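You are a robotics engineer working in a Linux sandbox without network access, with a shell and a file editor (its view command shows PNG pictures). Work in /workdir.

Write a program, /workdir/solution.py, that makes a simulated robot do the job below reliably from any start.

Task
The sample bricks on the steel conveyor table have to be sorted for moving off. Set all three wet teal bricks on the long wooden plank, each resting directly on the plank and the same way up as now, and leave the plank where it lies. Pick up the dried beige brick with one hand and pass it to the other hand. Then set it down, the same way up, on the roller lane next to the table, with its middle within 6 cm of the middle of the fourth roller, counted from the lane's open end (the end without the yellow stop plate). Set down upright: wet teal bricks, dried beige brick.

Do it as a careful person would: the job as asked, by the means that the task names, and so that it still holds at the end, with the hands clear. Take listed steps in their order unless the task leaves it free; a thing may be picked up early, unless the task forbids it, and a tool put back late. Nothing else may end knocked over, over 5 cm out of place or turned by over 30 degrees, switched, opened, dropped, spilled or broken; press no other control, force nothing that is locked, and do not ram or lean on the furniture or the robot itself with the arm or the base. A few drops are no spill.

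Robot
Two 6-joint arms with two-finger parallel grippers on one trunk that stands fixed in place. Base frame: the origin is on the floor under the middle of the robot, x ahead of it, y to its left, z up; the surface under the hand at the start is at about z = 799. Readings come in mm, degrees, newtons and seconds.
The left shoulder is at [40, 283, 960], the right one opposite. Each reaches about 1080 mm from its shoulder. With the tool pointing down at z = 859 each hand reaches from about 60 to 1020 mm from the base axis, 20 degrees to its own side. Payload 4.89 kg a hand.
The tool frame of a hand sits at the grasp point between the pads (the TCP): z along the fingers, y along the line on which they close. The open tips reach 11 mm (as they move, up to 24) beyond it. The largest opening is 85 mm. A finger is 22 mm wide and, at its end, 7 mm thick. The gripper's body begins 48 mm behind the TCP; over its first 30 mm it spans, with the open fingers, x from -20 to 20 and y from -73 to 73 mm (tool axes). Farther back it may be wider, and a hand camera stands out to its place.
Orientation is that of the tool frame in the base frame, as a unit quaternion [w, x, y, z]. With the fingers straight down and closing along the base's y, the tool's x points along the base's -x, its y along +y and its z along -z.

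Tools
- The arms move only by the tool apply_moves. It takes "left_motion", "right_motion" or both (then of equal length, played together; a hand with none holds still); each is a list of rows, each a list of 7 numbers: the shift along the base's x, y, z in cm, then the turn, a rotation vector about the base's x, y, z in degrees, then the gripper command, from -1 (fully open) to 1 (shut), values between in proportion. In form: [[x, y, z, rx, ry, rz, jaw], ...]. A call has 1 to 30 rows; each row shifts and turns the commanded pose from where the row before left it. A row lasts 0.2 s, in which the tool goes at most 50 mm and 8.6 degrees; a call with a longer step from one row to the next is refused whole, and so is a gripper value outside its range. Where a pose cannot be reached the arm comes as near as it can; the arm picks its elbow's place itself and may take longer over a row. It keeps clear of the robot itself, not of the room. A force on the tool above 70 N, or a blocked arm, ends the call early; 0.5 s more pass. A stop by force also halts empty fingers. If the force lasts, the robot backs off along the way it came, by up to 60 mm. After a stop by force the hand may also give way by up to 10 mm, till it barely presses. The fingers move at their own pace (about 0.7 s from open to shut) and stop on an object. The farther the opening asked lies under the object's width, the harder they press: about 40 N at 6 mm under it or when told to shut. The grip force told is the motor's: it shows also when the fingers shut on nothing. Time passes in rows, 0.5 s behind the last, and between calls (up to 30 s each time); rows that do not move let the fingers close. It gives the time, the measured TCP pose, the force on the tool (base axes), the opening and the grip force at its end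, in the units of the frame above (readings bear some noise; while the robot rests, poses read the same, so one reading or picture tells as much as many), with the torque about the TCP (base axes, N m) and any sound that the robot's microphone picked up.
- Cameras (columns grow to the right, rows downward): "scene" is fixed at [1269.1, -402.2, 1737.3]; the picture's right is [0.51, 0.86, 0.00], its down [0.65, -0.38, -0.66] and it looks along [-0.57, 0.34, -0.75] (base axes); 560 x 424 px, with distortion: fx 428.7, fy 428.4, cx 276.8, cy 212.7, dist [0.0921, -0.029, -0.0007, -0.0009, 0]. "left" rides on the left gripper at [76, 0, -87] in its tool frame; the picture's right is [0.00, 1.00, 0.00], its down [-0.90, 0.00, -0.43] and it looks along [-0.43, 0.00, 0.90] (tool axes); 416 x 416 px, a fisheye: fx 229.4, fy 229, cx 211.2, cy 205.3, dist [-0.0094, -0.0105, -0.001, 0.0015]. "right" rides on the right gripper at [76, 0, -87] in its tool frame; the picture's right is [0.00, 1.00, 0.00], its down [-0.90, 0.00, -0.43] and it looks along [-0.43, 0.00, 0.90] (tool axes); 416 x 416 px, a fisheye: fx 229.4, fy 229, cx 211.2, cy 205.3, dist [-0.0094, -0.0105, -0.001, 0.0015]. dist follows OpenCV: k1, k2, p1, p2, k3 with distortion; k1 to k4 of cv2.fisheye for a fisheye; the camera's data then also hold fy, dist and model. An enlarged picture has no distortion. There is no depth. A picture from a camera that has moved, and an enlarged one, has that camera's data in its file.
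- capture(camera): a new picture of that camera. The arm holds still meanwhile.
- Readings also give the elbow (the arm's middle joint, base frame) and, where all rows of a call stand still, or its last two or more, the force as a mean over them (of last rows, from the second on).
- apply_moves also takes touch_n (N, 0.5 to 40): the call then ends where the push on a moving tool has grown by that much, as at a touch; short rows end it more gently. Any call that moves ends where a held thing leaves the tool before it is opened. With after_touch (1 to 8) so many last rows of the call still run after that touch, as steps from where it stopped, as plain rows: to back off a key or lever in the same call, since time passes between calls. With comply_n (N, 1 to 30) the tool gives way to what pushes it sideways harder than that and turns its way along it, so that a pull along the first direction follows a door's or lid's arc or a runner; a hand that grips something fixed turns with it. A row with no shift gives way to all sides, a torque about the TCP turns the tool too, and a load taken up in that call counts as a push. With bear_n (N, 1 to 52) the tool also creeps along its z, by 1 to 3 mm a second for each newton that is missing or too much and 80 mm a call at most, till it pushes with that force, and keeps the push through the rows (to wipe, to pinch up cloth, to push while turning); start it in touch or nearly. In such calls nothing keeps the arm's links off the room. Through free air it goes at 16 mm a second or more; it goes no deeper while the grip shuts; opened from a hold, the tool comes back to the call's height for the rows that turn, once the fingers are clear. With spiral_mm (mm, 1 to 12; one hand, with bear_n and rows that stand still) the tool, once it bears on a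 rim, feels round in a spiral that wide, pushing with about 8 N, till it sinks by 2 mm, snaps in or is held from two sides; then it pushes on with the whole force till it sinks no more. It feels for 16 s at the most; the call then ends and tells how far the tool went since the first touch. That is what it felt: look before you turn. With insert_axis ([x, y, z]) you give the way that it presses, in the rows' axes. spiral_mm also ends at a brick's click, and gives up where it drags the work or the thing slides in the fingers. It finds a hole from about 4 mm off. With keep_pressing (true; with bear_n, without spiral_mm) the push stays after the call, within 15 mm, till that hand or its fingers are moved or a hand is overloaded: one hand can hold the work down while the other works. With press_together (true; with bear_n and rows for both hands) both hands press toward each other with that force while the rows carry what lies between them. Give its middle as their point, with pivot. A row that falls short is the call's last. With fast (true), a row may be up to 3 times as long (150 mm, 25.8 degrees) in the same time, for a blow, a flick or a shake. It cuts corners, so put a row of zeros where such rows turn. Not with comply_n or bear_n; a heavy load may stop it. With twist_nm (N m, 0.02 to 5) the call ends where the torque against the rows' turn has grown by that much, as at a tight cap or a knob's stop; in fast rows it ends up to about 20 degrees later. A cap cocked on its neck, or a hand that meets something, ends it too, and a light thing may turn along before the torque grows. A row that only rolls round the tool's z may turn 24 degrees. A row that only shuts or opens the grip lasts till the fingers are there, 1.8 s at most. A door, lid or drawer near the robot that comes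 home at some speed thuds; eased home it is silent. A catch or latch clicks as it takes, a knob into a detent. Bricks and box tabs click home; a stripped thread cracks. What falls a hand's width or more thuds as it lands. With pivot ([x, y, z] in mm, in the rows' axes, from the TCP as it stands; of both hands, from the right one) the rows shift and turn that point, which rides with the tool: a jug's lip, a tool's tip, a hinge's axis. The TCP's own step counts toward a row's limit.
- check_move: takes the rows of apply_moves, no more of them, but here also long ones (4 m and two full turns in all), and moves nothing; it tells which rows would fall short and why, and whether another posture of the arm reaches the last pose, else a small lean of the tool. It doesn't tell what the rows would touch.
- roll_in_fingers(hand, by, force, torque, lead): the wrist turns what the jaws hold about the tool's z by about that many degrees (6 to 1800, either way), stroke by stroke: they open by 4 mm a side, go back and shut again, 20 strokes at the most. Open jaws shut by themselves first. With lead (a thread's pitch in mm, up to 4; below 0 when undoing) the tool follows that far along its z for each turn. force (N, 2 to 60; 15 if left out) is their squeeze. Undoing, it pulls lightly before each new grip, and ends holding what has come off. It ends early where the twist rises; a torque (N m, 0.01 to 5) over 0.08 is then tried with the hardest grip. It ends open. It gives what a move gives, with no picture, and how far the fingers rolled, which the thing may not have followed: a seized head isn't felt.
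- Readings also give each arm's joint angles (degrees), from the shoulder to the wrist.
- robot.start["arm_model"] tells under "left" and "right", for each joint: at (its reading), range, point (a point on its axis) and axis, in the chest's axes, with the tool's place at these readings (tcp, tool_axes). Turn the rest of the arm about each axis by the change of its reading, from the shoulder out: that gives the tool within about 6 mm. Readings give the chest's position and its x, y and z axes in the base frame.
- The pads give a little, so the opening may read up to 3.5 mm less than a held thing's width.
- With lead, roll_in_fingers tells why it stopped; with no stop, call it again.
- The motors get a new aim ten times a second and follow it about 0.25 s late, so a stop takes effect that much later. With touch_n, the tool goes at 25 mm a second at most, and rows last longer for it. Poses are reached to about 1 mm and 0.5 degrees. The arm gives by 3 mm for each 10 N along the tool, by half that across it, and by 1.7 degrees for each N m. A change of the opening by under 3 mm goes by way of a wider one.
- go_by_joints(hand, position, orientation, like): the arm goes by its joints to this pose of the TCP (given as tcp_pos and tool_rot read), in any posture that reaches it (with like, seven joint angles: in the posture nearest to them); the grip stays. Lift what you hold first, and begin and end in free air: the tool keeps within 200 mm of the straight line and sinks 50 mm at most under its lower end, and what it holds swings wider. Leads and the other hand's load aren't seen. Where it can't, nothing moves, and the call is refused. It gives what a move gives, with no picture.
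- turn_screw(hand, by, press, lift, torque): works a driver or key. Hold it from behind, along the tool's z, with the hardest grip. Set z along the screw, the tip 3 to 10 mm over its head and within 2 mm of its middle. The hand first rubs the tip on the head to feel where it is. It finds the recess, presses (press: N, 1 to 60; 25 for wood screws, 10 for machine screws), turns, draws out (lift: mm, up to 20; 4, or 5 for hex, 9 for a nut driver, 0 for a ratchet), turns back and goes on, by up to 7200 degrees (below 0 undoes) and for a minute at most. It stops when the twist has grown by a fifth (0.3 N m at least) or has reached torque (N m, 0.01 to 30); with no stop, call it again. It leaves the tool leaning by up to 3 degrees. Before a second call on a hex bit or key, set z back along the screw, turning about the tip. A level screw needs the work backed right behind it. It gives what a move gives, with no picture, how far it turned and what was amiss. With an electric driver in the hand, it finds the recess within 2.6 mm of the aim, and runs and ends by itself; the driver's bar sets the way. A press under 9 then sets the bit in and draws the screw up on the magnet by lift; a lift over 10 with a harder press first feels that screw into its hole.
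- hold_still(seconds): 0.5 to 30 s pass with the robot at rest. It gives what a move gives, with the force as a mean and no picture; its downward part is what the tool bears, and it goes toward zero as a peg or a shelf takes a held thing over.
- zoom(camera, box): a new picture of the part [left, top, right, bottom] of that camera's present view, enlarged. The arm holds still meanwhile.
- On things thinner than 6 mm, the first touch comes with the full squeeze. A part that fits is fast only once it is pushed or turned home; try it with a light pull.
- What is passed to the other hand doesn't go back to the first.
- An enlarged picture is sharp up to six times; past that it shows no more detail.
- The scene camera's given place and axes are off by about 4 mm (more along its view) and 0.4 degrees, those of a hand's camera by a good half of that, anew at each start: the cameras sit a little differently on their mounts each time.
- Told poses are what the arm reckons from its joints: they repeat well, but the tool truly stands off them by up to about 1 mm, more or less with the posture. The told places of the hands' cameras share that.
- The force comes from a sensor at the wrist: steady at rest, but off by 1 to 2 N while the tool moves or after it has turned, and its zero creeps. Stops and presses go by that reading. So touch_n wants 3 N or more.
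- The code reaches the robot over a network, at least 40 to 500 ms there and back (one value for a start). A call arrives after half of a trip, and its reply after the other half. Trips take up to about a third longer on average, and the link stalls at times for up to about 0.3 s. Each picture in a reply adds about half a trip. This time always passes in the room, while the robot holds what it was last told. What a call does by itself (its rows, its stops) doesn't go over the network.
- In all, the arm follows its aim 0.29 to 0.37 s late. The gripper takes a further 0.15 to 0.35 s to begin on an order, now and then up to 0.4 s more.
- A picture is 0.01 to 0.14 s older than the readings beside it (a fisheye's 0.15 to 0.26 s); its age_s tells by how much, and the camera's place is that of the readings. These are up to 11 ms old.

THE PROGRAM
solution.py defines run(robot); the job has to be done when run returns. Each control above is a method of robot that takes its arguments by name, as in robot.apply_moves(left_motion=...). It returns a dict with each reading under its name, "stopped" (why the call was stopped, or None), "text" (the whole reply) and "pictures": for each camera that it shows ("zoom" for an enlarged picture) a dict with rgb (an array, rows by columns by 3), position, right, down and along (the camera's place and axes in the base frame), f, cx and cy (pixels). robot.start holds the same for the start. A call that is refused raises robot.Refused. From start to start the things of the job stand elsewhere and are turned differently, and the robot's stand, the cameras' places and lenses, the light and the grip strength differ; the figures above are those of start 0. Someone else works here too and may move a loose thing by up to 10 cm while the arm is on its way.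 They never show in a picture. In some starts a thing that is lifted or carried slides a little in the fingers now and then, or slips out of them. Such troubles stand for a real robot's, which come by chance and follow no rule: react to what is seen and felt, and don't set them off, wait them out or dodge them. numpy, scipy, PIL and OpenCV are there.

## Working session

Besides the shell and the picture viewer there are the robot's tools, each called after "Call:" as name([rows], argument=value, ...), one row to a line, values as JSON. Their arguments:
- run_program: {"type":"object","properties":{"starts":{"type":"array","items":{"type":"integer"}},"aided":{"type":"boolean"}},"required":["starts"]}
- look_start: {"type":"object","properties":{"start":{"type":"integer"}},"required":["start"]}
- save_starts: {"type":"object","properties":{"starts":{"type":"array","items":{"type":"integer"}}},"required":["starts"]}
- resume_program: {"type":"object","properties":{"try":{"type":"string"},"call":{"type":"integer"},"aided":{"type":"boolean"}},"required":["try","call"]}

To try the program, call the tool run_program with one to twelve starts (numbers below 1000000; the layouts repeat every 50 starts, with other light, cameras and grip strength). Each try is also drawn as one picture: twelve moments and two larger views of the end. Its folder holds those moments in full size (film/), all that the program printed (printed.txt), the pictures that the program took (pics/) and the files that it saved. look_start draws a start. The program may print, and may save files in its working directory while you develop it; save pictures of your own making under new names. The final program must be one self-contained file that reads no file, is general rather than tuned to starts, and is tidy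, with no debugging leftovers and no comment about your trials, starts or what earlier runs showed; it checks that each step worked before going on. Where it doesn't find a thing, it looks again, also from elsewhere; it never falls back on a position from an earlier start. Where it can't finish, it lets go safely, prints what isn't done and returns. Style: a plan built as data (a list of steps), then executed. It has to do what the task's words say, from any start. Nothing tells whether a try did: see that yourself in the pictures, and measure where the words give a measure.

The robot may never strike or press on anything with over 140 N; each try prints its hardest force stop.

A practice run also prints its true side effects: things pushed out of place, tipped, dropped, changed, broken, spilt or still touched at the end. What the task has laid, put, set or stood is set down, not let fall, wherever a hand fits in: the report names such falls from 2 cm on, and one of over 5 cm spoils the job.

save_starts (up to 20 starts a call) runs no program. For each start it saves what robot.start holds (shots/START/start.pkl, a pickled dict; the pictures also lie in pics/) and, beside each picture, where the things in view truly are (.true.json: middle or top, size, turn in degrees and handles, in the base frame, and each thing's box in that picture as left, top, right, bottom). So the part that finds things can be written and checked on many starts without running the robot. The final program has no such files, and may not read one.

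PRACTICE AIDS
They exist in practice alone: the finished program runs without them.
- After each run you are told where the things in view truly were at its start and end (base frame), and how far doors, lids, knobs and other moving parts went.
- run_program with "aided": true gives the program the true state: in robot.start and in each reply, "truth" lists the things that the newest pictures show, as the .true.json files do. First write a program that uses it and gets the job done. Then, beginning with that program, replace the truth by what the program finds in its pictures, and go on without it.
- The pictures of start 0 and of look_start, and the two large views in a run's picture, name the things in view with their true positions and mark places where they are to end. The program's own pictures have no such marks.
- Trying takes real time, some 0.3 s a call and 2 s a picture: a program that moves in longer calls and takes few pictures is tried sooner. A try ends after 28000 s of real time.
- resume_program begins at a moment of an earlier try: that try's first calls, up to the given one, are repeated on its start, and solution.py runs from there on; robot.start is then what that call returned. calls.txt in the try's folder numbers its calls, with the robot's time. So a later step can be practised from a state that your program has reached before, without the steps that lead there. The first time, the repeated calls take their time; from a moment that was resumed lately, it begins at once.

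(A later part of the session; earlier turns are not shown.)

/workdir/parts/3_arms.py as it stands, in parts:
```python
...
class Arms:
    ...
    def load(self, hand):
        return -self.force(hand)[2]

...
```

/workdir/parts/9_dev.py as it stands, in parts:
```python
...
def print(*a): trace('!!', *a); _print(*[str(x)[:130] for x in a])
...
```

View /workdir/runs/023_start52/film.png

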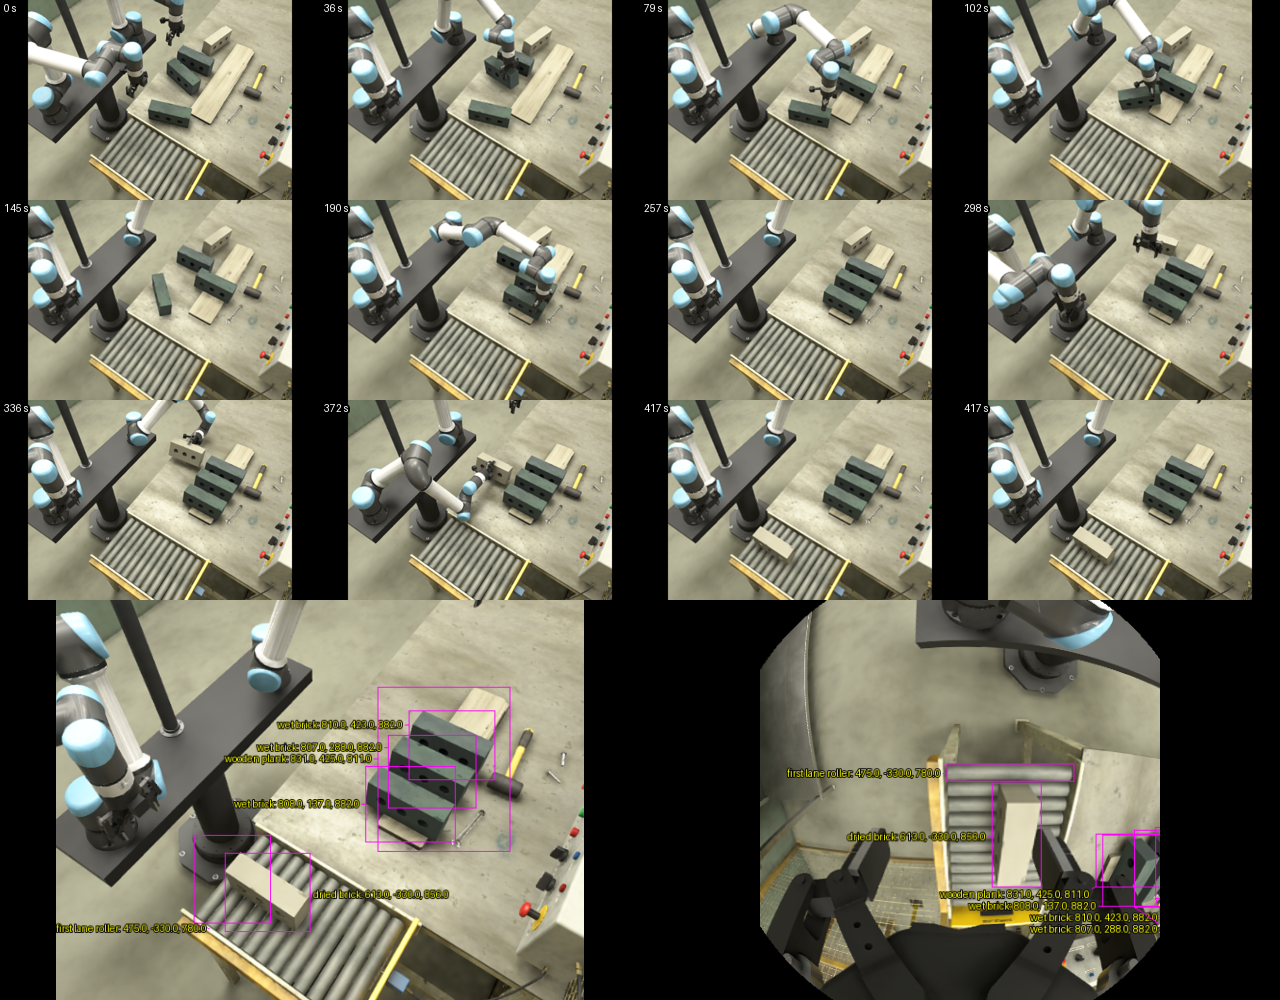

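```bash
cd /workdir; cat > dev/links.py <<'E'
import pickle, sys, numpy as np
from scipy.spatial.transform import Rotation as R
np.set_printoptions(precision=0, suppress=True, linewidth=200)
st = pickle.load(open('shots/0/start.pkl','rb'))
L = pickle.load(open(sys.argv[1] + '/log.pkl','rb'))
def fk(hand, q):
    m = st['arm_model'][hand]; J = m['joints'] if isinstance(m, dict) else m
    T = np.eye(4); out = []
    for j, a in zip(J, q):
        p = T[:3,:3] @ j['point'] + T[:3,3]; ax = T[:3,:3] @ j['axis']; out.append((p + [0,0,960], ax))
        Q = R.from_rotvec(ax * np.radians(a - j['at'])).as_matrix(); M = np.eye(4); M[:3,:3] = Q; M[:3,3] = p - Q @ p; T = M @ T
    return out, T[:3,:3] @ m['tcp'] + T[:3,3] + [0,0,960]
if len(sys.argv) > 2: print(st['arm_model']['right'])
for t, h, q, pose in L['joints']:
    if abs(pose[5]) > 30:
        o, tcp = fk(h, q)
        print(f'{t:.0f}', h[0], pose, np.array(q), 'tcp', tcp - pose[:3], *[p for p, a in o[-4:]], np.round(o[-2][1], 1).tolist())
E
python3 dev/links.py runs/023_start52 1 | sed 's/  */ /g'
```

```text
{'at': [-5.19, 0.32, 0.0, 97.04, 97.41, 90.05, -5.25], 'range': [[-170.0, 170.0], [-95.0, 112.0], [0.0, 0.0], [2.0, 164.0], [-66.0, 273.0], [-170.0, 170.0], [-175.0, 175.0]], 'point': [[60.0, -420.0, 0.0], [72.5, -282.6, 0.0], [72.5, -282.6, 0.0], [63.0, -413.2, 425.0], [450.2, -448.4, 374.8], [461.7, -321.9, 374.8], [561.4, -331.1, 274.9]], 'axis': [[0.0, 0.0, 1.0], [0.0905, 0.9959, 0.0], [0.0, 0.0, 0.0], [0.0905, 0.9959, 0.0], [-0.0905, -0.9959, 0.0], [-0.9959, 0.0905, -0.0008], [0.0008, -0.0009, -1.0]], 'slides': [False, False, False, False, False, False, False], 'tcp': [561.5, -331.2, 132.8], 'tool_axes': [[-1.0, -0.001, -0.0008], [-0.001, 1.0, -0.0009], [0.0008, -0.0009, -1.0]]}Traceback (most recent call last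):
  File "/workdir/dev/links.py", line 16, in <module>
    o, tcp = fk(h, q)
             ~~^^^^^^
  File "/workdir/dev/links.py", line 7, in fk
    m = st['arm_model'][hand]; J = m['joints'] if isinstance(m, dict) else m
                                   ~^^^^^^^^^^
KeyError: 'joints'
```

```bash
cd /workdir; ls; wc -l parts/*; cat dev/build.sh; cat dev/sumry.sh; ls runs | tail -8
```

```text
dev
parts
pics
runs
shots
solution.py
start0
    5 parts/0_head.py
  240 parts/1_geometry.py
  202 parts/2_planner.py
   92 parts/3_arms.py
  122 parts/4_eyes.py
  248 parts/4a_vision.py
  337 parts/5_steps.py
   72 parts/9_dev.py
 1318 total
cd /workdir/parts
python3 - $1 <<'P'
import sys
names = '1_geometry 2_planner 3_arms 4a_vision 4_eyes 5_steps'.split() + (['9_dev'] if sys.argv[1] == 'dev' else [])
read = lambda n: open(n + '.py').read().strip('\n')
open('../solution.py', 'w').write(read('0_head') + '\n' + '\n\n\n'.join(map(read, names)) + '\n')
P
python3 -B -c "import sys; sys.path.insert(0,'..'); import solution"
# troubles with context for a run pattern
for r in /workdir/runs/$1*; do echo "== $r g$(grep -m1 -o ' g [0-9]*' $r/trace.txt)  F0 $(grep survey $r/trace.txt | sed 's/.*F0//' | tr -d '\n' | sed 's/  */ /g' | cut -c1-150)"; grep -v relax $r/trace.txt | grep '^!!\|STOP\|KEPT\|MISSING' | cut -c1-190 | uniq | head -${2:-12}; done
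017_start50
018_start50
019_start52
019_start53
020_start52
021_start52
022_start50
023_start52
```

```bash
cd /workdir; cat parts/0_head.py parts/1_geometry.py parts/2_planner.py
```

```text
"""Sets three wet bricks on a plank, and passes a dried brick from hand to hand onto a roller lane.

The things are found by fitting boxes to the cameras' pictures. PLAN, at the end of
this file, lists the steps; the first one that is not yet done is always taken next.
"""
import itertools
import math
from collections import Counter, namedtuple
from contextlib import suppress

import cv2
import numpy as np
from scipy.sparse import coo_matrix
from scipy.sparse.csgraph import dijkstra
from scipy.spatial.transform import Rotation

# Lengths are in mm, angles in degrees, forces in N; all in the base frame.
TABLE = 800.0
WET = np.array([254.0, 76.0, 120.0])
DRY = np.array([239.0, 71.0, 113.0])
WEB = 41.6  # from the dried brick's top down to a finger that bears in its middle hole
PLANK = np.array([160.0, 740.0, 22.0])
LANE = np.array([540.0, 360.0, 30.0])
ROLLER_RADIUS, ROLLER_PITCH, ROLLER_LENGTH = 20.0, 44.0, 330.0
RAIL_TOP = TABLE + LANE[2]
CLEAR_HEIGHT = TABLE + 220
SIDE = {"left": 1, "right": -1}
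OPEN, SHUT = -1.0, 1.0
WIDEST, FINGER_PLAY = 85.0, 16.0
FINGERS_DOWN = Rotation.from_euler("y", 180, degrees=True)


class Trouble(Exception):
    """A step did not work out."""


# ---------------------------------------------------------------- geometry
# A pose is [x, y, z, yaw, pitch, roll]. A hand with all angles at zero points
# down with its camera toward the robot. A footprint is [x, y, yaw, length, width].

def turn(pose):
    return Rotation.from_euler("ZYX", np.asarray(pose, float)[..., 3:6], degrees=True)


def wrap(angle, half=180):
    return (angle + half) % (2 * half) - half


def unit(angle):
    return np.stack([np.cos(np.radians(angle)), np.sin(np.radians(angle))], -1)


def columns(*parts):
    return np.stack(np.broadcast_arrays(*parts), -1).astype(float)


def lifted(pose, by):
    return np.asarray(pose, float) + [0, 0, by, 0, 0, 0]


def backed(pose, by):
    return pose + np.r_[turn(pose).apply([0, 0, by]), 0, 0, 0]


def strip(rear, yaw, start, end, width):
    """The footprint that runs from start to end along yaw, counted from the point rear."""
    middle = rear + unit(yaw) * np.asarray((start + end) / 2)[..., None]
    return columns(middle[..., 0], middle[..., 1], yaw, end - start, width)


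def gap(a, b):
    """The clear distance between footprints; below zero where they overlap."""
    apart = a[..., :2] - b[..., :2]
    cos, sin = np.moveaxis(np.abs(unit(a[..., 2] - b[..., 2])), -1, 0)
    gaps = []
    for own, other in ((a, b), (b, a)):
        for i, (p, q) in enumerate(((cos, sin), (sin, cos))):
            extent = own[..., 3 + i] + other[..., 3] * p + other[..., 4] * q
            gaps.append(np.abs((apart * unit(own[..., 2] + 90 * i)).sum(-1)) - extent / 2)
    return np.max(np.broadcast_arrays(*gaps), 0)


def spare_reach(hand, pose):
    """How far the arm is from full stretch at a pose; below zero if it cannot take it."""
    pose = np.asarray(pose, float)
    fingers = (turn(pose) * FINGERS_DOWN).apply([0, 0, 1])
    shoulder = 60, 420 * SIDE[hand], 960
    wrist = pose[..., :3] - 242 * fingers - shoulder
    radius = np.maximum(np.hypot(wrist[..., 0], wrist[..., 1]), 135)
    pan = np.arctan2(wrist[..., 1], wrist[..., 0]) + SIDE[hand] * np.arcsin(134 / radius)
    normal = columns(-np.sin(pan), np.cos(pan), 0)
    link = np.cross(fingers, normal)
    sine = np.linalg.norm(link, axis=-1)
    wrist = wrist - 100 * link / sine[..., None]
    stretch = np.linalg.norm(wrist - normal * (wrist * normal).sum(-1)[..., None], axis=-1)
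    twist_ok = (np.abs(pose[..., 3] - np.degrees(pan)) < 160) & (np.abs(pose[..., 3]) < 172)
    wrist_ok = (sine > 0.35) & (shoulder[2] + wrist[..., 2] > TABLE + 90)
    return np.where(twist_ok & wrist_ok & (stretch > 250), 817 - stretch, -1000.0)


class Box(namedtuple("Box", "size x y z yaw tilt roll", defaults=(0.0, 0.0))):
    """A box: its size, the place of its middle, its heading, and how far its front end and left side are raised."""

    @classmethod
    def standing(cls, size, xy, yaw, base=TABLE):
        return cls(size, *xy, base + size[2] / 2, yaw)

    @property
    def xy(self):
        return np.array([self.x, self.y])

    @property
    def middle(self):
        return np.array([self.x, self.y, self.z])

    @property
    def axes(self):
        """The box's own axes, as rows."""
        (c, s), (ct, st), (cr, sr) = unit([self.yaw, self.tilt, self.roll])
        leaning = np.array([[ct, 0, st], [-st * sr, cr, ct * sr], [-st * cr, -sr, ct * cr]])
        return leaning @ np.array([[c, s, 0], [-s, c, 0], [0, 0, 1]])

    @property
    def bottom(self):
        return self.z - np.abs(self.axes[:, 2]) @ self.size / 2

    @property
    def top(self):
        return 2 * self.z - self.bottom

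    @property
    def rear(self):
        """Where the middle of the rear bottom edge is."""
        return self.middle - (self.size * [0.5, 0, 0.5]) @ self.axes

    @property
    def footprint(self):
        return np.array([self.x, self.y, self.yaw, np.abs(unit(self.tilt)) @ self.size[[0, 2]], self.size[1]])

    @property
    def corners(self):
        return self.middle + np.array(list(itertools.product((-0.5, 0.5), repeat=3))) * self.size @ self.axes

    def facing(self, yaw):
        """The same box, described by that one of its two headings that is nearer to yaw."""
        sign = 1 if abs(wrap(self.yaw - yaw)) < 90 else -1
        return self._replace(yaw=yaw + wrap(self.yaw - yaw, 90), tilt=sign * self.tilt, roll=sign * self.roll)

    def meets(self, other):
        """Whether two bricks would take up the same room."""
        return min(self.size[2], other.size[2]) > PLANK[2] and gap(self.footprint, other.footprint) < -10

    def hides(self, eye, points):
        """Which points lie behind this box, seen from eye."""
        start, rays = (eye - self.middle) @ self.axes.T, (points - eye) @ self.axes.T + 1e-9
        a, b = (-self.size / 2 - start) / rays, (self.size / 2 - start) / rays
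        enter, leave = np.minimum(a, b).max(-1), np.maximum(a, b).min(-1)
        return (enter < leave) & (enter < 0.99) & (leave > 0)


def lip_distance(plank, xy):
    """How far a point lies before the plank's near edge."""
    return (plank.xy - xy) @ unit(plank.yaw) - PLANK[0] / 2


def at_rest(size, xy, yaw, plank):
    """How a brick rests at a place: on the table, on the plank, or leaning on the plank's near edge."""
    brick = Box.standing(size, xy, yaw)
    if plank is None or gap(brick.footprint, plank.footprint) > -8:
        return brick
    if lip_distance(plank, xy) < 0:
        return Box.standing(size, xy, yaw, plank.top)
    brick = brick.facing(plank.yaw)
    for _ in range(6):
        run = lip_distance(plank, brick.rear[:2]) / max(unit(brick.yaw) @ unit(plank.yaw), 0.3)
        brick = brick._replace(tilt=np.degrees(np.arctan2(PLANK[2], max(run, 40))))
    return brick._replace(z=brick.z + TABLE - brick.bottom).facing(yaw)


class Grip(namedtuple("Grip", "along height lean")):
    """A hold from above: the TCP's place from the rear bottom edge, and the fingers' lean toward the front."""

    @classmethod
    def of(cls, brick, pose):
        """The hold that a hand at this pose has on a brick."""
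        along, _, height = brick.axes @ (pose[:3] - brick.rear)
        return cls(along, height, -pose[4] - brick.tilt)

    def pose(self, rear, yaw, tilt, base=TABLE):
        """The hand's pose while the brick's front is raised by tilt about its rear bottom edge."""
        cos, sin = np.moveaxis(unit(tilt), -1, 0)
        xy = rear + unit(yaw) * np.asarray(self.along * cos - self.height * sin)[..., None]
        z = base + self.along * sin + self.height * cos
        return columns(xy[..., 0], xy[..., 1], z, yaw, -tilt - self.lean, 0)

    def on(self, brick):
        """The hand's pose on a brick."""
        return self.pose(brick.rear[:2], brick.yaw, brick.tilt, brick.rear[2])

    def held(self, size, pose):
        """The brick that a hand at this pose holds."""
        brick = Box(size, 0, 0, 0, pose[3], -pose[4] - self.lean)
        return Box(size, *(pose[:3] - self.on(brick)[:3]), brick.yaw, brick.tilt)

    def width(self, size):
        return size[1]

    def depth(self, size):
        return size[2] - self.height

    def slips(self, brick):
        """What the hold may have become: the brick may have slid down, and turned between the pads."""
        down = brick.axes[[0, 2], 2]
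        return [self + np.r_[slid * down + [along, 0], lean]
                for slid, along, lean in itertools.product(range(0, 30, 3), (-4, 0, 4), (-7, -3.5, 0, 3.5))]


class Hook(namedtuple("Hook", "across yaw roll")):
    """A hold from the side, with one finger in a brick's middle hole and the other one on its top:
    how far the TCP is to the left of the brick's middle, and how the hand is turned against the brick."""

    lean = 0.0

    @classmethod
    def of(cls, brick, pose):
        return cls(brick.axes[1] @ (pose[:3] - brick.middle), pose[3] - brick.yaw, pose[5] - brick.roll)

    def on(self, brick):
        place = brick.middle + np.array([0, self.across, (brick.size[2] - WEB) / 2]) @ brick.axes
        return np.r_[place, brick.yaw + self.yaw, -brick.tilt, brick.roll + self.roll]

    def held(self, size, pose):
        angles = pose[3] - self.yaw, -pose[4], pose[5] - self.roll
        return Box(size, *(pose[:3] - self.on(Box(size, 0, 0, 0, *angles))[:3]), *angles)

    def width(self, size):
        return WEB

    def depth(self, size):
        return size[1] / 2 - abs(self.across)

    def slips(self, brick):
        return [self + np.array([slid * np.sign(self.across), yaw, roll])
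                for slid, yaw, roll in itertools.product(range(0, 21, 3), (-4, 0, 4), (-5, 0, 5))]


# ---------------------------------------------------------------- routes
# The fingers cannot bear a wet brick's whole weight. So the hand lifts only its
# front and wheels it like a barrow: straight on, or round its rear bottom edge.

GRIP_DEPTH = 25.0
TRAVEL_TILT = 14.0
LIP_CLEARANCE = 9.0
LEAST_PITCH, EASY_PITCH = 116.0, 134.0
GIVEN_UP = 1e4
Haul = namedtuple("Haul", "cost brick route grip overhang lean place end")


class Routes:
    """The cheapest ways for a brick's rear edge over a lattice of places and headings."""

    CELL = 12.0
    STEPS = np.array(sorted(
        (v for v in itertools.product(range(-4, 5), repeat=2) if math.gcd(*v) == 1),
        key=lambda v: math.atan2(v[1], v[0])))

    def __init__(self, brick, obstacles, area):
        self.start, self.obstacles = np.r_[brick.rear[:2], brick.yaw], obstacles
        axes = np.array([unit(brick.yaw), unit(brick.yaw + 90)]) * self.CELL
        corners = np.array(list(itertools.product(*np.transpose(area)))) - self.start[:2]
        cells = corners @ np.linalg.inv(axes)
        low = np.floor(np.minimum(cells.min(0), 0)).astype(int)
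        high = np.ceil(np.maximum(cells.max(0), 0)).astype(int)
        turns = np.degrees(np.arctan2(self.STEPS[:, 1], self.STEPS[:, 0]))
        i, j, k = np.meshgrid(*map(np.arange, low, high + 1), np.arange(len(turns)), indexing="ij")
        xy = self.start[:2] + columns(i, j) @ axes
        self.nodes = columns(xy[..., 0], xy[..., 1], brick.yaw + turns[k]).reshape(-1, 3)
        room = np.full(len(self.nodes), -1.0)
        start = np.ravel_multi_index((*-low, np.argmin(np.abs(turns))), i.shape)
        inside = np.all((self.nodes[:, :2] >= area[0]) & (self.nodes[:, :2] <= area[1]), 1)
        inside &= np.abs(self.nodes[:, 2]) < 150
        room[inside] = self.room(self.nodes[inside])
        room[start] = max(room[start], 0)
        toll = np.full(len(self.nodes), np.inf)
        toll[room >= 0] = self.toll(self.nodes[room >= 0], room[room >= 0])

        index = np.arange(i.size).reshape(i.shape)
        edges = []
        for n, (di, dj) in enumerate(self.STEPS):
            here = index[max(0, -di):i.shape[0] - max(0, di), max(0, -dj):i.shape[1] - max(0, dj), n].ravel()
            there = here + (di * i.shape[1] + dj) * i.shape[2]
            edges.append((here, there, self.CELL * math.hypot(di, dj)))
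            if n:
                edges.append((index[..., n - 1].ravel(), index[..., n].ravel(), 4 * (turns[n] - turns[n - 1])))
        a, b, cost = map(np.concatenate, zip(*((a, b, (toll[a] + toll[b]) / 2 * d) for a, b, d in edges)))
        free = np.isfinite(cost)
        graph = coo_matrix((cost[free], (a[free], b[free])), shape=(i.size, i.size)).tocsr()
        self.cost, self.before = dijkstra(graph, False, start, True)

    @staticmethod
    def toll(nodes, room):
        """The cost of a mm of way: higher close to other things, and near the end of the arm's reach."""
        reach = spare_reach("left", Grip(0.8 * WET[0], WET[2], 0).pose(nodes[:, :2], nodes[:, 2], 0))
        return 1 + 2 * np.clip(1 - room / 25, 0, 1) + np.clip(2 - reach / 15, 0, 12)

    def room(self, nodes):
        """The clearance to spare. Near the start a brick may stay as close to a thing as it stood."""
        away = np.linalg.norm((nodes - self.start) * [1, 1, 3], axis=-1)
        slope = np.tan(np.radians(TRAVEL_TILT))
        room = np.full(away.shape, 99.0)
        for other in self.obstacles:
            height = other.top - TABLE
            span = -min(height, WET[2]) * slope, min((height + LIP_CLEARANCE) / slope, WET[0])
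            at_start = gap(strip(self.start[:2], self.start[2], *span, WET[1]), other.footprint)
            margin = np.minimum(20 if height > 60 else 8, at_start - 2 + 0.04 * away)
            shape = strip(nodes[..., :2], nodes[..., 2], *span, WET[1])
            room = np.minimum(room, gap(shape, other.footprint) - margin)
        return room

    def to(self, node):
        """The corners of the way to a node."""
        way = []
        while node >= 0:
            way.insert(0, self.nodes[node])
            node = self.before[node]
        turning = [a[2] != b[2] for a, b in zip(way, way[1:])]
        corners = [way[n] for n in range(1, len(turning)) if turning[n] != turning[n - 1]]
        return np.array([way[0], *corners, way[-1]])


def fine(route):
    """A route with points close enough together for the hand to follow its arcs."""
    points = [route[0]]
    for a, b in zip(route, route[1:]):
        points.extend(np.linspace(a, b, 2 + int(np.abs((b - a) / [40, 40, 4]).max()))[1:])
    return np.array(points)


def travel_tilt(brick):
    return max(TRAVEL_TILT, brick.tilt + 6)


def ramp(plank, rear, grip, overhang, least_tilt):
    """The hand's poses that pull a brick, its front rising, up to the plank's near edge."""
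    short = np.linspace(max(lip_distance(plank, rear), overhang), overhang, 25)
    tilt = np.maximum(least_tilt, np.degrees(np.arctan2(PLANK[2] + LIP_CLEARANCE, 0.6 * short + 0.4 * overhang)))
    places = rear + unit(plank.yaw) * (lip_distance(plank, rear) - short)[:, None]
    return grip.pose(places, plank.yaw, tilt)


def rock_down(plank, rear, grip, overhang, lean):
    """The hand's poses that lay a brick on the plank's edge and rock it down flat, ending with that lean."""
    lip = rear + unit(plank.yaw) * lip_distance(plank, rear)
    tilt = np.linspace(np.degrees(np.arctan2(PLANK[2], overhang)), 0, 7)
    back, down = (np.hypot(PLANK[2], overhang) * unit(tilt)).T
    poses = grip.pose(lip - unit(plank.yaw) * back[:, None], plank.yaw, tilt, TABLE + PLANK[2] - down)
    poses[:, 4] = -np.linspace(max(tilt[0] + grip.lean, min(lean, tilt[0] + 5)), max(lean, grip.lean), len(poses))
    return poses


# Ways to hold and land a brick, from the easiest on the fingers to the farthest reaching:
# the grip's distance from the brick's middle, the overhang left, and the hand's last lean.
LANDINGS = ((85, 66, 0), (85, 66, 12), (85, 66, 22), (72, 72, 26), (60, 82, 28), (52, 92, 28))
# A brick too far off for upright fingers is gripped at a slant.
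SLANTS = (0, 12, 24)


def place_on(plank, xy):
    """How far along the plank a point lies."""
    return (xy - plank.xy) @ unit(plank.yaw + 90)


def hauls(brick, plank, loaded, blocks, area):
    """The cheapest haul of a brick, front first, to each free place across the plank."""
    blocks, tilt = blocks + loaded, travel_tilt(brick)
    fingers = strip(brick.xy, brick.yaw, 50, 100, 102)
    if any(gap(fingers, other.footprint) < 0 for other in blocks if other.top > RAIL_TOP):
        return []
    routes = Routes(brick, blocks + [plank], area)
    nodes = np.flatnonzero(np.isfinite(routes.cost) & (np.abs(routes.nodes[:, 2] - plank.yaw) < 7.5))
    rear = routes.nodes[nodes, :2]
    short, place = lip_distance(plank, rear), place_on(plank, rear)
    lane = strip(rear, plank.yaw, -30, short + PLANK[0] + 30, WET[1])
    room = np.min([gap(lane, other.footprint) for other in blocks], 0)
    pitch = np.abs(place[:, None] - [place_on(plank, other.xy) for other in loaded]).min(1, initial=EASY_PITCH)
    cost = routes.cost[nodes] + short * (1 + 2 * np.clip(1 - (room - 20) / 25, 0, 1))
    cost += 4 * np.abs(routes.nodes[nodes, 2] - plank.yaw) + 6 * (EASY_PITCH - pitch)
    usable = (short > 90) & (np.abs(place) < PLANK[1] / 2 - WET[1] / 2 - 30) & (room > 12) & (pitch >= LEAST_PITCH)
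    usable &= routes.room(columns(rear[:, 0], rear[:, 1], plank.yaw)) >= 0
    found, tried = [], set()
    for n in sorted(np.flatnonzero(usable), key=cost.__getitem__):
        if place[n] // 15 in tried:
            continue
        tried.add(place[n] // 15)
        route = np.vstack([routes.to(nodes[n]), [*rear[n], plank.yaw]])
        way = fine(route)
        for slant, (rank, (offset, overhang, lean)) in itertools.product(SLANTS, enumerate(LANDINGS)):
            grip = Grip(WET[0] / 2 + offset, WET[2] - GRIP_DEPTH + slant / 6, slant)
            poses = np.vstack([
                grip.on(brick), grip.pose(way[:, :2], way[:, 2], tilt),
                ramp(plank, rear[n], grip, overhang, tilt), rock_down(plank, rear[n], grip, overhang, lean)])
            if spare_reach("left", poses).min() > 16:
                middle = rear[n] + unit(plank.yaw) * (short[n] - np.hypot(PLANK[2], overhang) + WET[0] / 2)
                end = Box.standing(WET, middle, plank.yaw, plank.top)
                effort = cost[n] + 25 * rank ** 2 + 60 * slant
                found.append(Haul(effort, brick, route, grip, overhang, lean, place[n], end))
                break
    return found


def plan_hauls(waiting, loaded, plank, blocks, area):
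    """Hauls, in their order, that bring as many of the waiting bricks onto the plank as can be."""

    def choices(n, standing, others):
        headings = [wrap(waiting[n].yaw + half) for half in (0, 180)]
        bricks = [waiting[n].facing(yaw) for yaw in headings if abs(yaw) < 140]
        return [haul for brick in bricks if brick.tilt >= 0 for haul in
                hauls(brick, plank, standing, blocks + [waiting[m] for m in others], area)]

    def outlook(rest, taken):
        """What the rest would cost if no other brick stood in their way."""
        if not rest:
            return 0
        costs = [haul.cost + outlook(rest[1:], taken + [haul.place]) for haul in unhindered[rest[0]]
                 if all(abs(haul.place - place) >= LEAST_PITCH + 6 for place in taken)]
        return min(costs, default=GIVEN_UP * len(rest))

    def search(rest, standing):
        taken = [place_on(plank, brick.xy) for brick in standing]
        options = []
        for n in rest:
            others = [m for m in rest if m != n]
            options += [(haul.cost + outlook(others, taken + [haul.place]), haul, others)
                        for haul in choices(n, standing, others)]
        best, tried = (GIVEN_UP * len(rest), []), []
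        for bound, haul, others in sorted(options, key=lambda option: option[0]):
            if bound > 0.85 * best[0] and best[1] or len(tried) == 4:
                break
            if not any(others == o and abs(haul.place - place) < 70 for o, place in tried):
                tried.append((others, haul.place))
                cost, plan = search(others, standing + [haul.end])
                best = min(best, (haul.cost + cost, [haul] + plan), key=lambda result: result[0])
        return best

    unhindered = [choices(n, loaded, []) for n in range(len(waiting))] if len(waiting) > 1 else None
    return search(list(range(len(waiting))), loaded)[1]
```

```bash
cd /workdir; cat parts/3_arms.py parts/9_dev.py
```

```text
# ---------------------------------------------------------------- arms

class Arms:
    """Moves the hands through poses and keeps their newest readings."""

    GIVE = np.array([0.15, 0.15, 0.3])

    def __init__(self, robot):
        self.robot = robot
        self.readings = dict(robot.start)
        self.jaw = dict.fromkeys(SIDE, OPEN)

    def pose(self, hand):
        w, x, y, z = self.readings[f"{hand}_tool_rot"]
        angles = (Rotation.from_quat([x, y, z, w]) * FINGERS_DOWN.inv()).as_euler("ZYX", degrees=True)
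        return np.r_[self.readings[f"{hand}_tcp_pos"], angles]

    def force(self, hand):
        return np.array(self.readings[f"{hand}_wrist_force"])

    def load(self, hand):
        return -self.force(hand)[2]

    def width(self, hand):
        return self.readings[f"{hand}_grip_width"]

    def squeeze(self, hand):
        return self.readings[f"{hand}_grasp_force"]

    def holds(self, hand):
        return self.jaw[hand] == SHUT and self.width(hand) > WEB - 6

    def send(self, rows, **options):
        motions = {f"{hand}_motion": np.c_[steps, np.full(len(steps), self.jaw[hand])].tolist()
                   for hand, steps in rows.items()}
        self.readings.update(self.robot.apply_moves(**motions, **options))
        return self.readings["stopped"]

    def move(self, paths, speed=40.0, **options):
        """Takes hands through their poses at so many mm a row, starting and stopping softly."""
        paths = {hand: np.vstack([self.pose(hand), path]) for hand, path in paths.items()}
        steps = [np.diff(path, axis=0) for path in paths.values()]
        lengths = np.max([np.maximum(np.linalg.norm(s[:, :3], axis=1), 5.5 * np.linalg.norm(s[:, 3:], axis=1))
                          for s in steps], 0)
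        marks = np.r_[0, np.cumsum(lengths + 1e-6)]
        calls = math.ceil(marks[-1] / speed / 27)
        count = math.ceil(marks[-1] / speed / calls) + 2
        pace = np.minimum(3, np.minimum(np.arange(count) + 1, count - np.arange(count)))
        for call in range(calls):
            progress = (call + np.r_[0, np.cumsum(pace)] / pace.sum()) * marks[-1] / calls
            rows = {}
            for hand, path in paths.items():
                poses = columns(*(np.interp(progress, marks, column) for column in path.T))
                turns = turn(poses[1:]) * turn(poses[:-1]).inv()
                rows[hand] = np.c_[np.diff(poses[:, :3], axis=0) / 10, turns.as_rotvec(degrees=True)]
            stopped = self.send(rows, **options)
            if stopped:
                self.readings.update(self.robot.hold_still(seconds=0.5))
                raise Trouble(stopped)

    def set_jaw(self, hand, value):
        self.jaw[hand] = value
        self.send({hand: np.zeros((2, 6))})

    def open_around(self, hand, width):
        self.set_jaw(hand, max(OPEN, SHUT - 2 * (width + FINGER_PLAY) / WIDEST))

    def relax(self, hand, rounds=5):
        """Gives way to the force on a hand until what it holds rests on something else."""
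        for _ in range(rounds):
            force = self.force(hand)
            if np.all(np.abs(force) < [6, 6, 4]):
                break
            with suppress(Trouble):
                self.move({hand: [self.pose(hand) + np.r_[force * self.GIVE, 0, 0, 0]]}, speed=3)

    def release(self, hand):
        """Loosens the fingers and draws them off along their own line; a little higher, as an unloaded arm sinks."""
        if self.jaw[hand] == SHUT:
            self.open_around(hand, self.width(hand))
        self.move({hand: [lifted(backed(self.pose(hand), 55), 4)]}, speed=12)
        self.jaw[hand] = OPEN

    def travel(self, goals):
        """Takes empty hands to their goals, above everything on the table."""
        paths = {}
        for hand, goal in goals.items():
            ends = self.pose(hand), np.asarray(goal, float)
            paths[hand] = [*(lifted(end, max(0, CLEAR_HEIGHT - end[2])) for end in ends), goal]
        self.move(paths)



# ---- development hooks
import pickle, sys
np.set_printoptions(precision=1, suppress=True, linewidth=220)
LOG = []; JOINTS = []
FORCE_HOOK = False
TRACE = None
_print = print
def trace(*a): _print(*a, file=TRACE, flush=True)
def print(*a): trace('!!', *a); _print(*[str(x)[:130] for x in a])
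def _look(self, *cameras):
    out = []; tag = sys._getframe(1).f_code.co_name
    for cam in cameras:
        rep = self.robot.capture(camera=cam); arms = self.arms
        LOG.append(dict(tag=tag, cam=cam, pic=rep['pictures'][cam], truth=rep.get('truth'), pose={h: arms.pose(h) for h in SIDE}, t=arms.readings['time_s'], width={h: arms.width(h) for h in SIDE}))
        out.append(View(cam, rep['pictures'][cam], arms.pose(cam) if cam in SIDE else None))
    return out
Eyes.look = _look
def _near(xy, n=8):
    tr = [t for e in LOG[:-n-1:-1] for t in e['truth'] or [] if 'brick' in t['name'] or 'plank' in t['name']]
    return min(tr, key=lambda t: np.linalg.norm(np.array(t['centre'][:2]) - xy) // 25) if tr else None
def _fmt(b):
    t = _near(b.xy)
    return f"{b.middle} y{b.yaw:.0f}" + (f" t{b.tilt:.0f}" if b.tilt else '') + (f" e{np.linalg.norm(b.middle - t['centre']):.0f}" if t else '')
_make_out = Eyes.make_out
def make_out(self, views):
    m = _make_out(self, views); s = self.scene
    trace(f"{self.arms.readings['time_s']:.0f} survey", 'MISSING ' + m if m else ' | '.join(map(_fmt, [*s.wet, s.dry, s.plank])) + f' r4 {s.roller}', 'F0', *[self.arms.force(h).round().astype(int) for h in SIDE])
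    return m
Eyes.make_out = make_out
_check_grip = Eyes.check_grip
def check_grip(self, hand, size, grip, *c):
    g = _check_grip(self, hand, size, grip, *c); p = self.arms.pose(hand); t = _near(g.held(size, p).xy, 2); txt = ''
    if t and isinstance(g, Hook):
        B = g.held(size, p); txt = f"err {B.middle - t['centre']} yaw {wrap(B.yaw - t['yaw'], 90):.1f} roll {B.roll:.1f}/{t['tilt']}"
    elif t:
        T = Box(size, *t['centre'], p[3], t['tilt'] * (1 if size is WET else -1)); a, _, z = T.axes @ (p[:3] - T.rear); txt = f"true {np.array([a, z, -p[4] - T.tilt])}"
    trace('   grip', hand, np.array(g), 'KEPT' if g is grip else '', txt)
    return g
Eyes.check_grip = check_grip
_plan_hauls = plan_hauls
def plan_hauls(*a):
    P = _plan_hauls(*a)
    trace('   plan', [f"c{p.cost:.0f} y{p.brick.y:.0f} {p.brick.yaw:.0f}>{p.place:.0f} n{len(p.route)} o{p.overhang} l{p.lean}" for p in P])
    return P
_send = Arms.send
def send(self, rows, **options):
    out = _send(self, rows, **options); l = self.readings
    f = sys._getframe(1)
    while f.f_code.co_name in ('move', 'set_jaw', 'open_around', 'travel', '<lambda>', 'persist'): f = f.f_back
    for h in rows:
        if self.jaw[h] != OPEN or out:
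            p = self.pose(h); txt = ''
            tr = [t for t in l.get('truth') or [] if 'brick' in t['name']]
            if tr:
                t = min(tr, key=lambda t: np.linalg.norm(t['centre'] - p[:3]))
                txt = f"| {np.array(t['centre'], int)} y{t['yaw']:.0f} t{t['tilt']} in {turn(p).inv().apply(t['centre'] - p[:3]).round().astype(int)}"
            trace(f"{l['time_s']:.0f} {f.f_code.co_name[:8]} {h[0]}", p.round().astype(int), 'F', self.force(h).round().astype(int), 'w', l[h + '_grip_width'], 'g', round(l[h + '_grasp_force']), txt, ('STOP ' + out[:110]) if out else '')
        JOINTS.append((l['time_s'], h, l[h + '_joint angles'], self.pose(h)))
    return out
Arms.send = send
_init = Job.__init__
def init(self, robot):
    _init(self, robot); self.weak = FORCE_HOOK
Job.__init__ = init
_run = run
def run(robot):
    global TRACE
    TRACE = open('trace.txt', 'w')
    try: _run(robot)
    finally: TRACE.close(); pickle.dump(dict(start=robot.start, log=LOG, joints=JOINTS), open('log.pkl', 'wb'))
```

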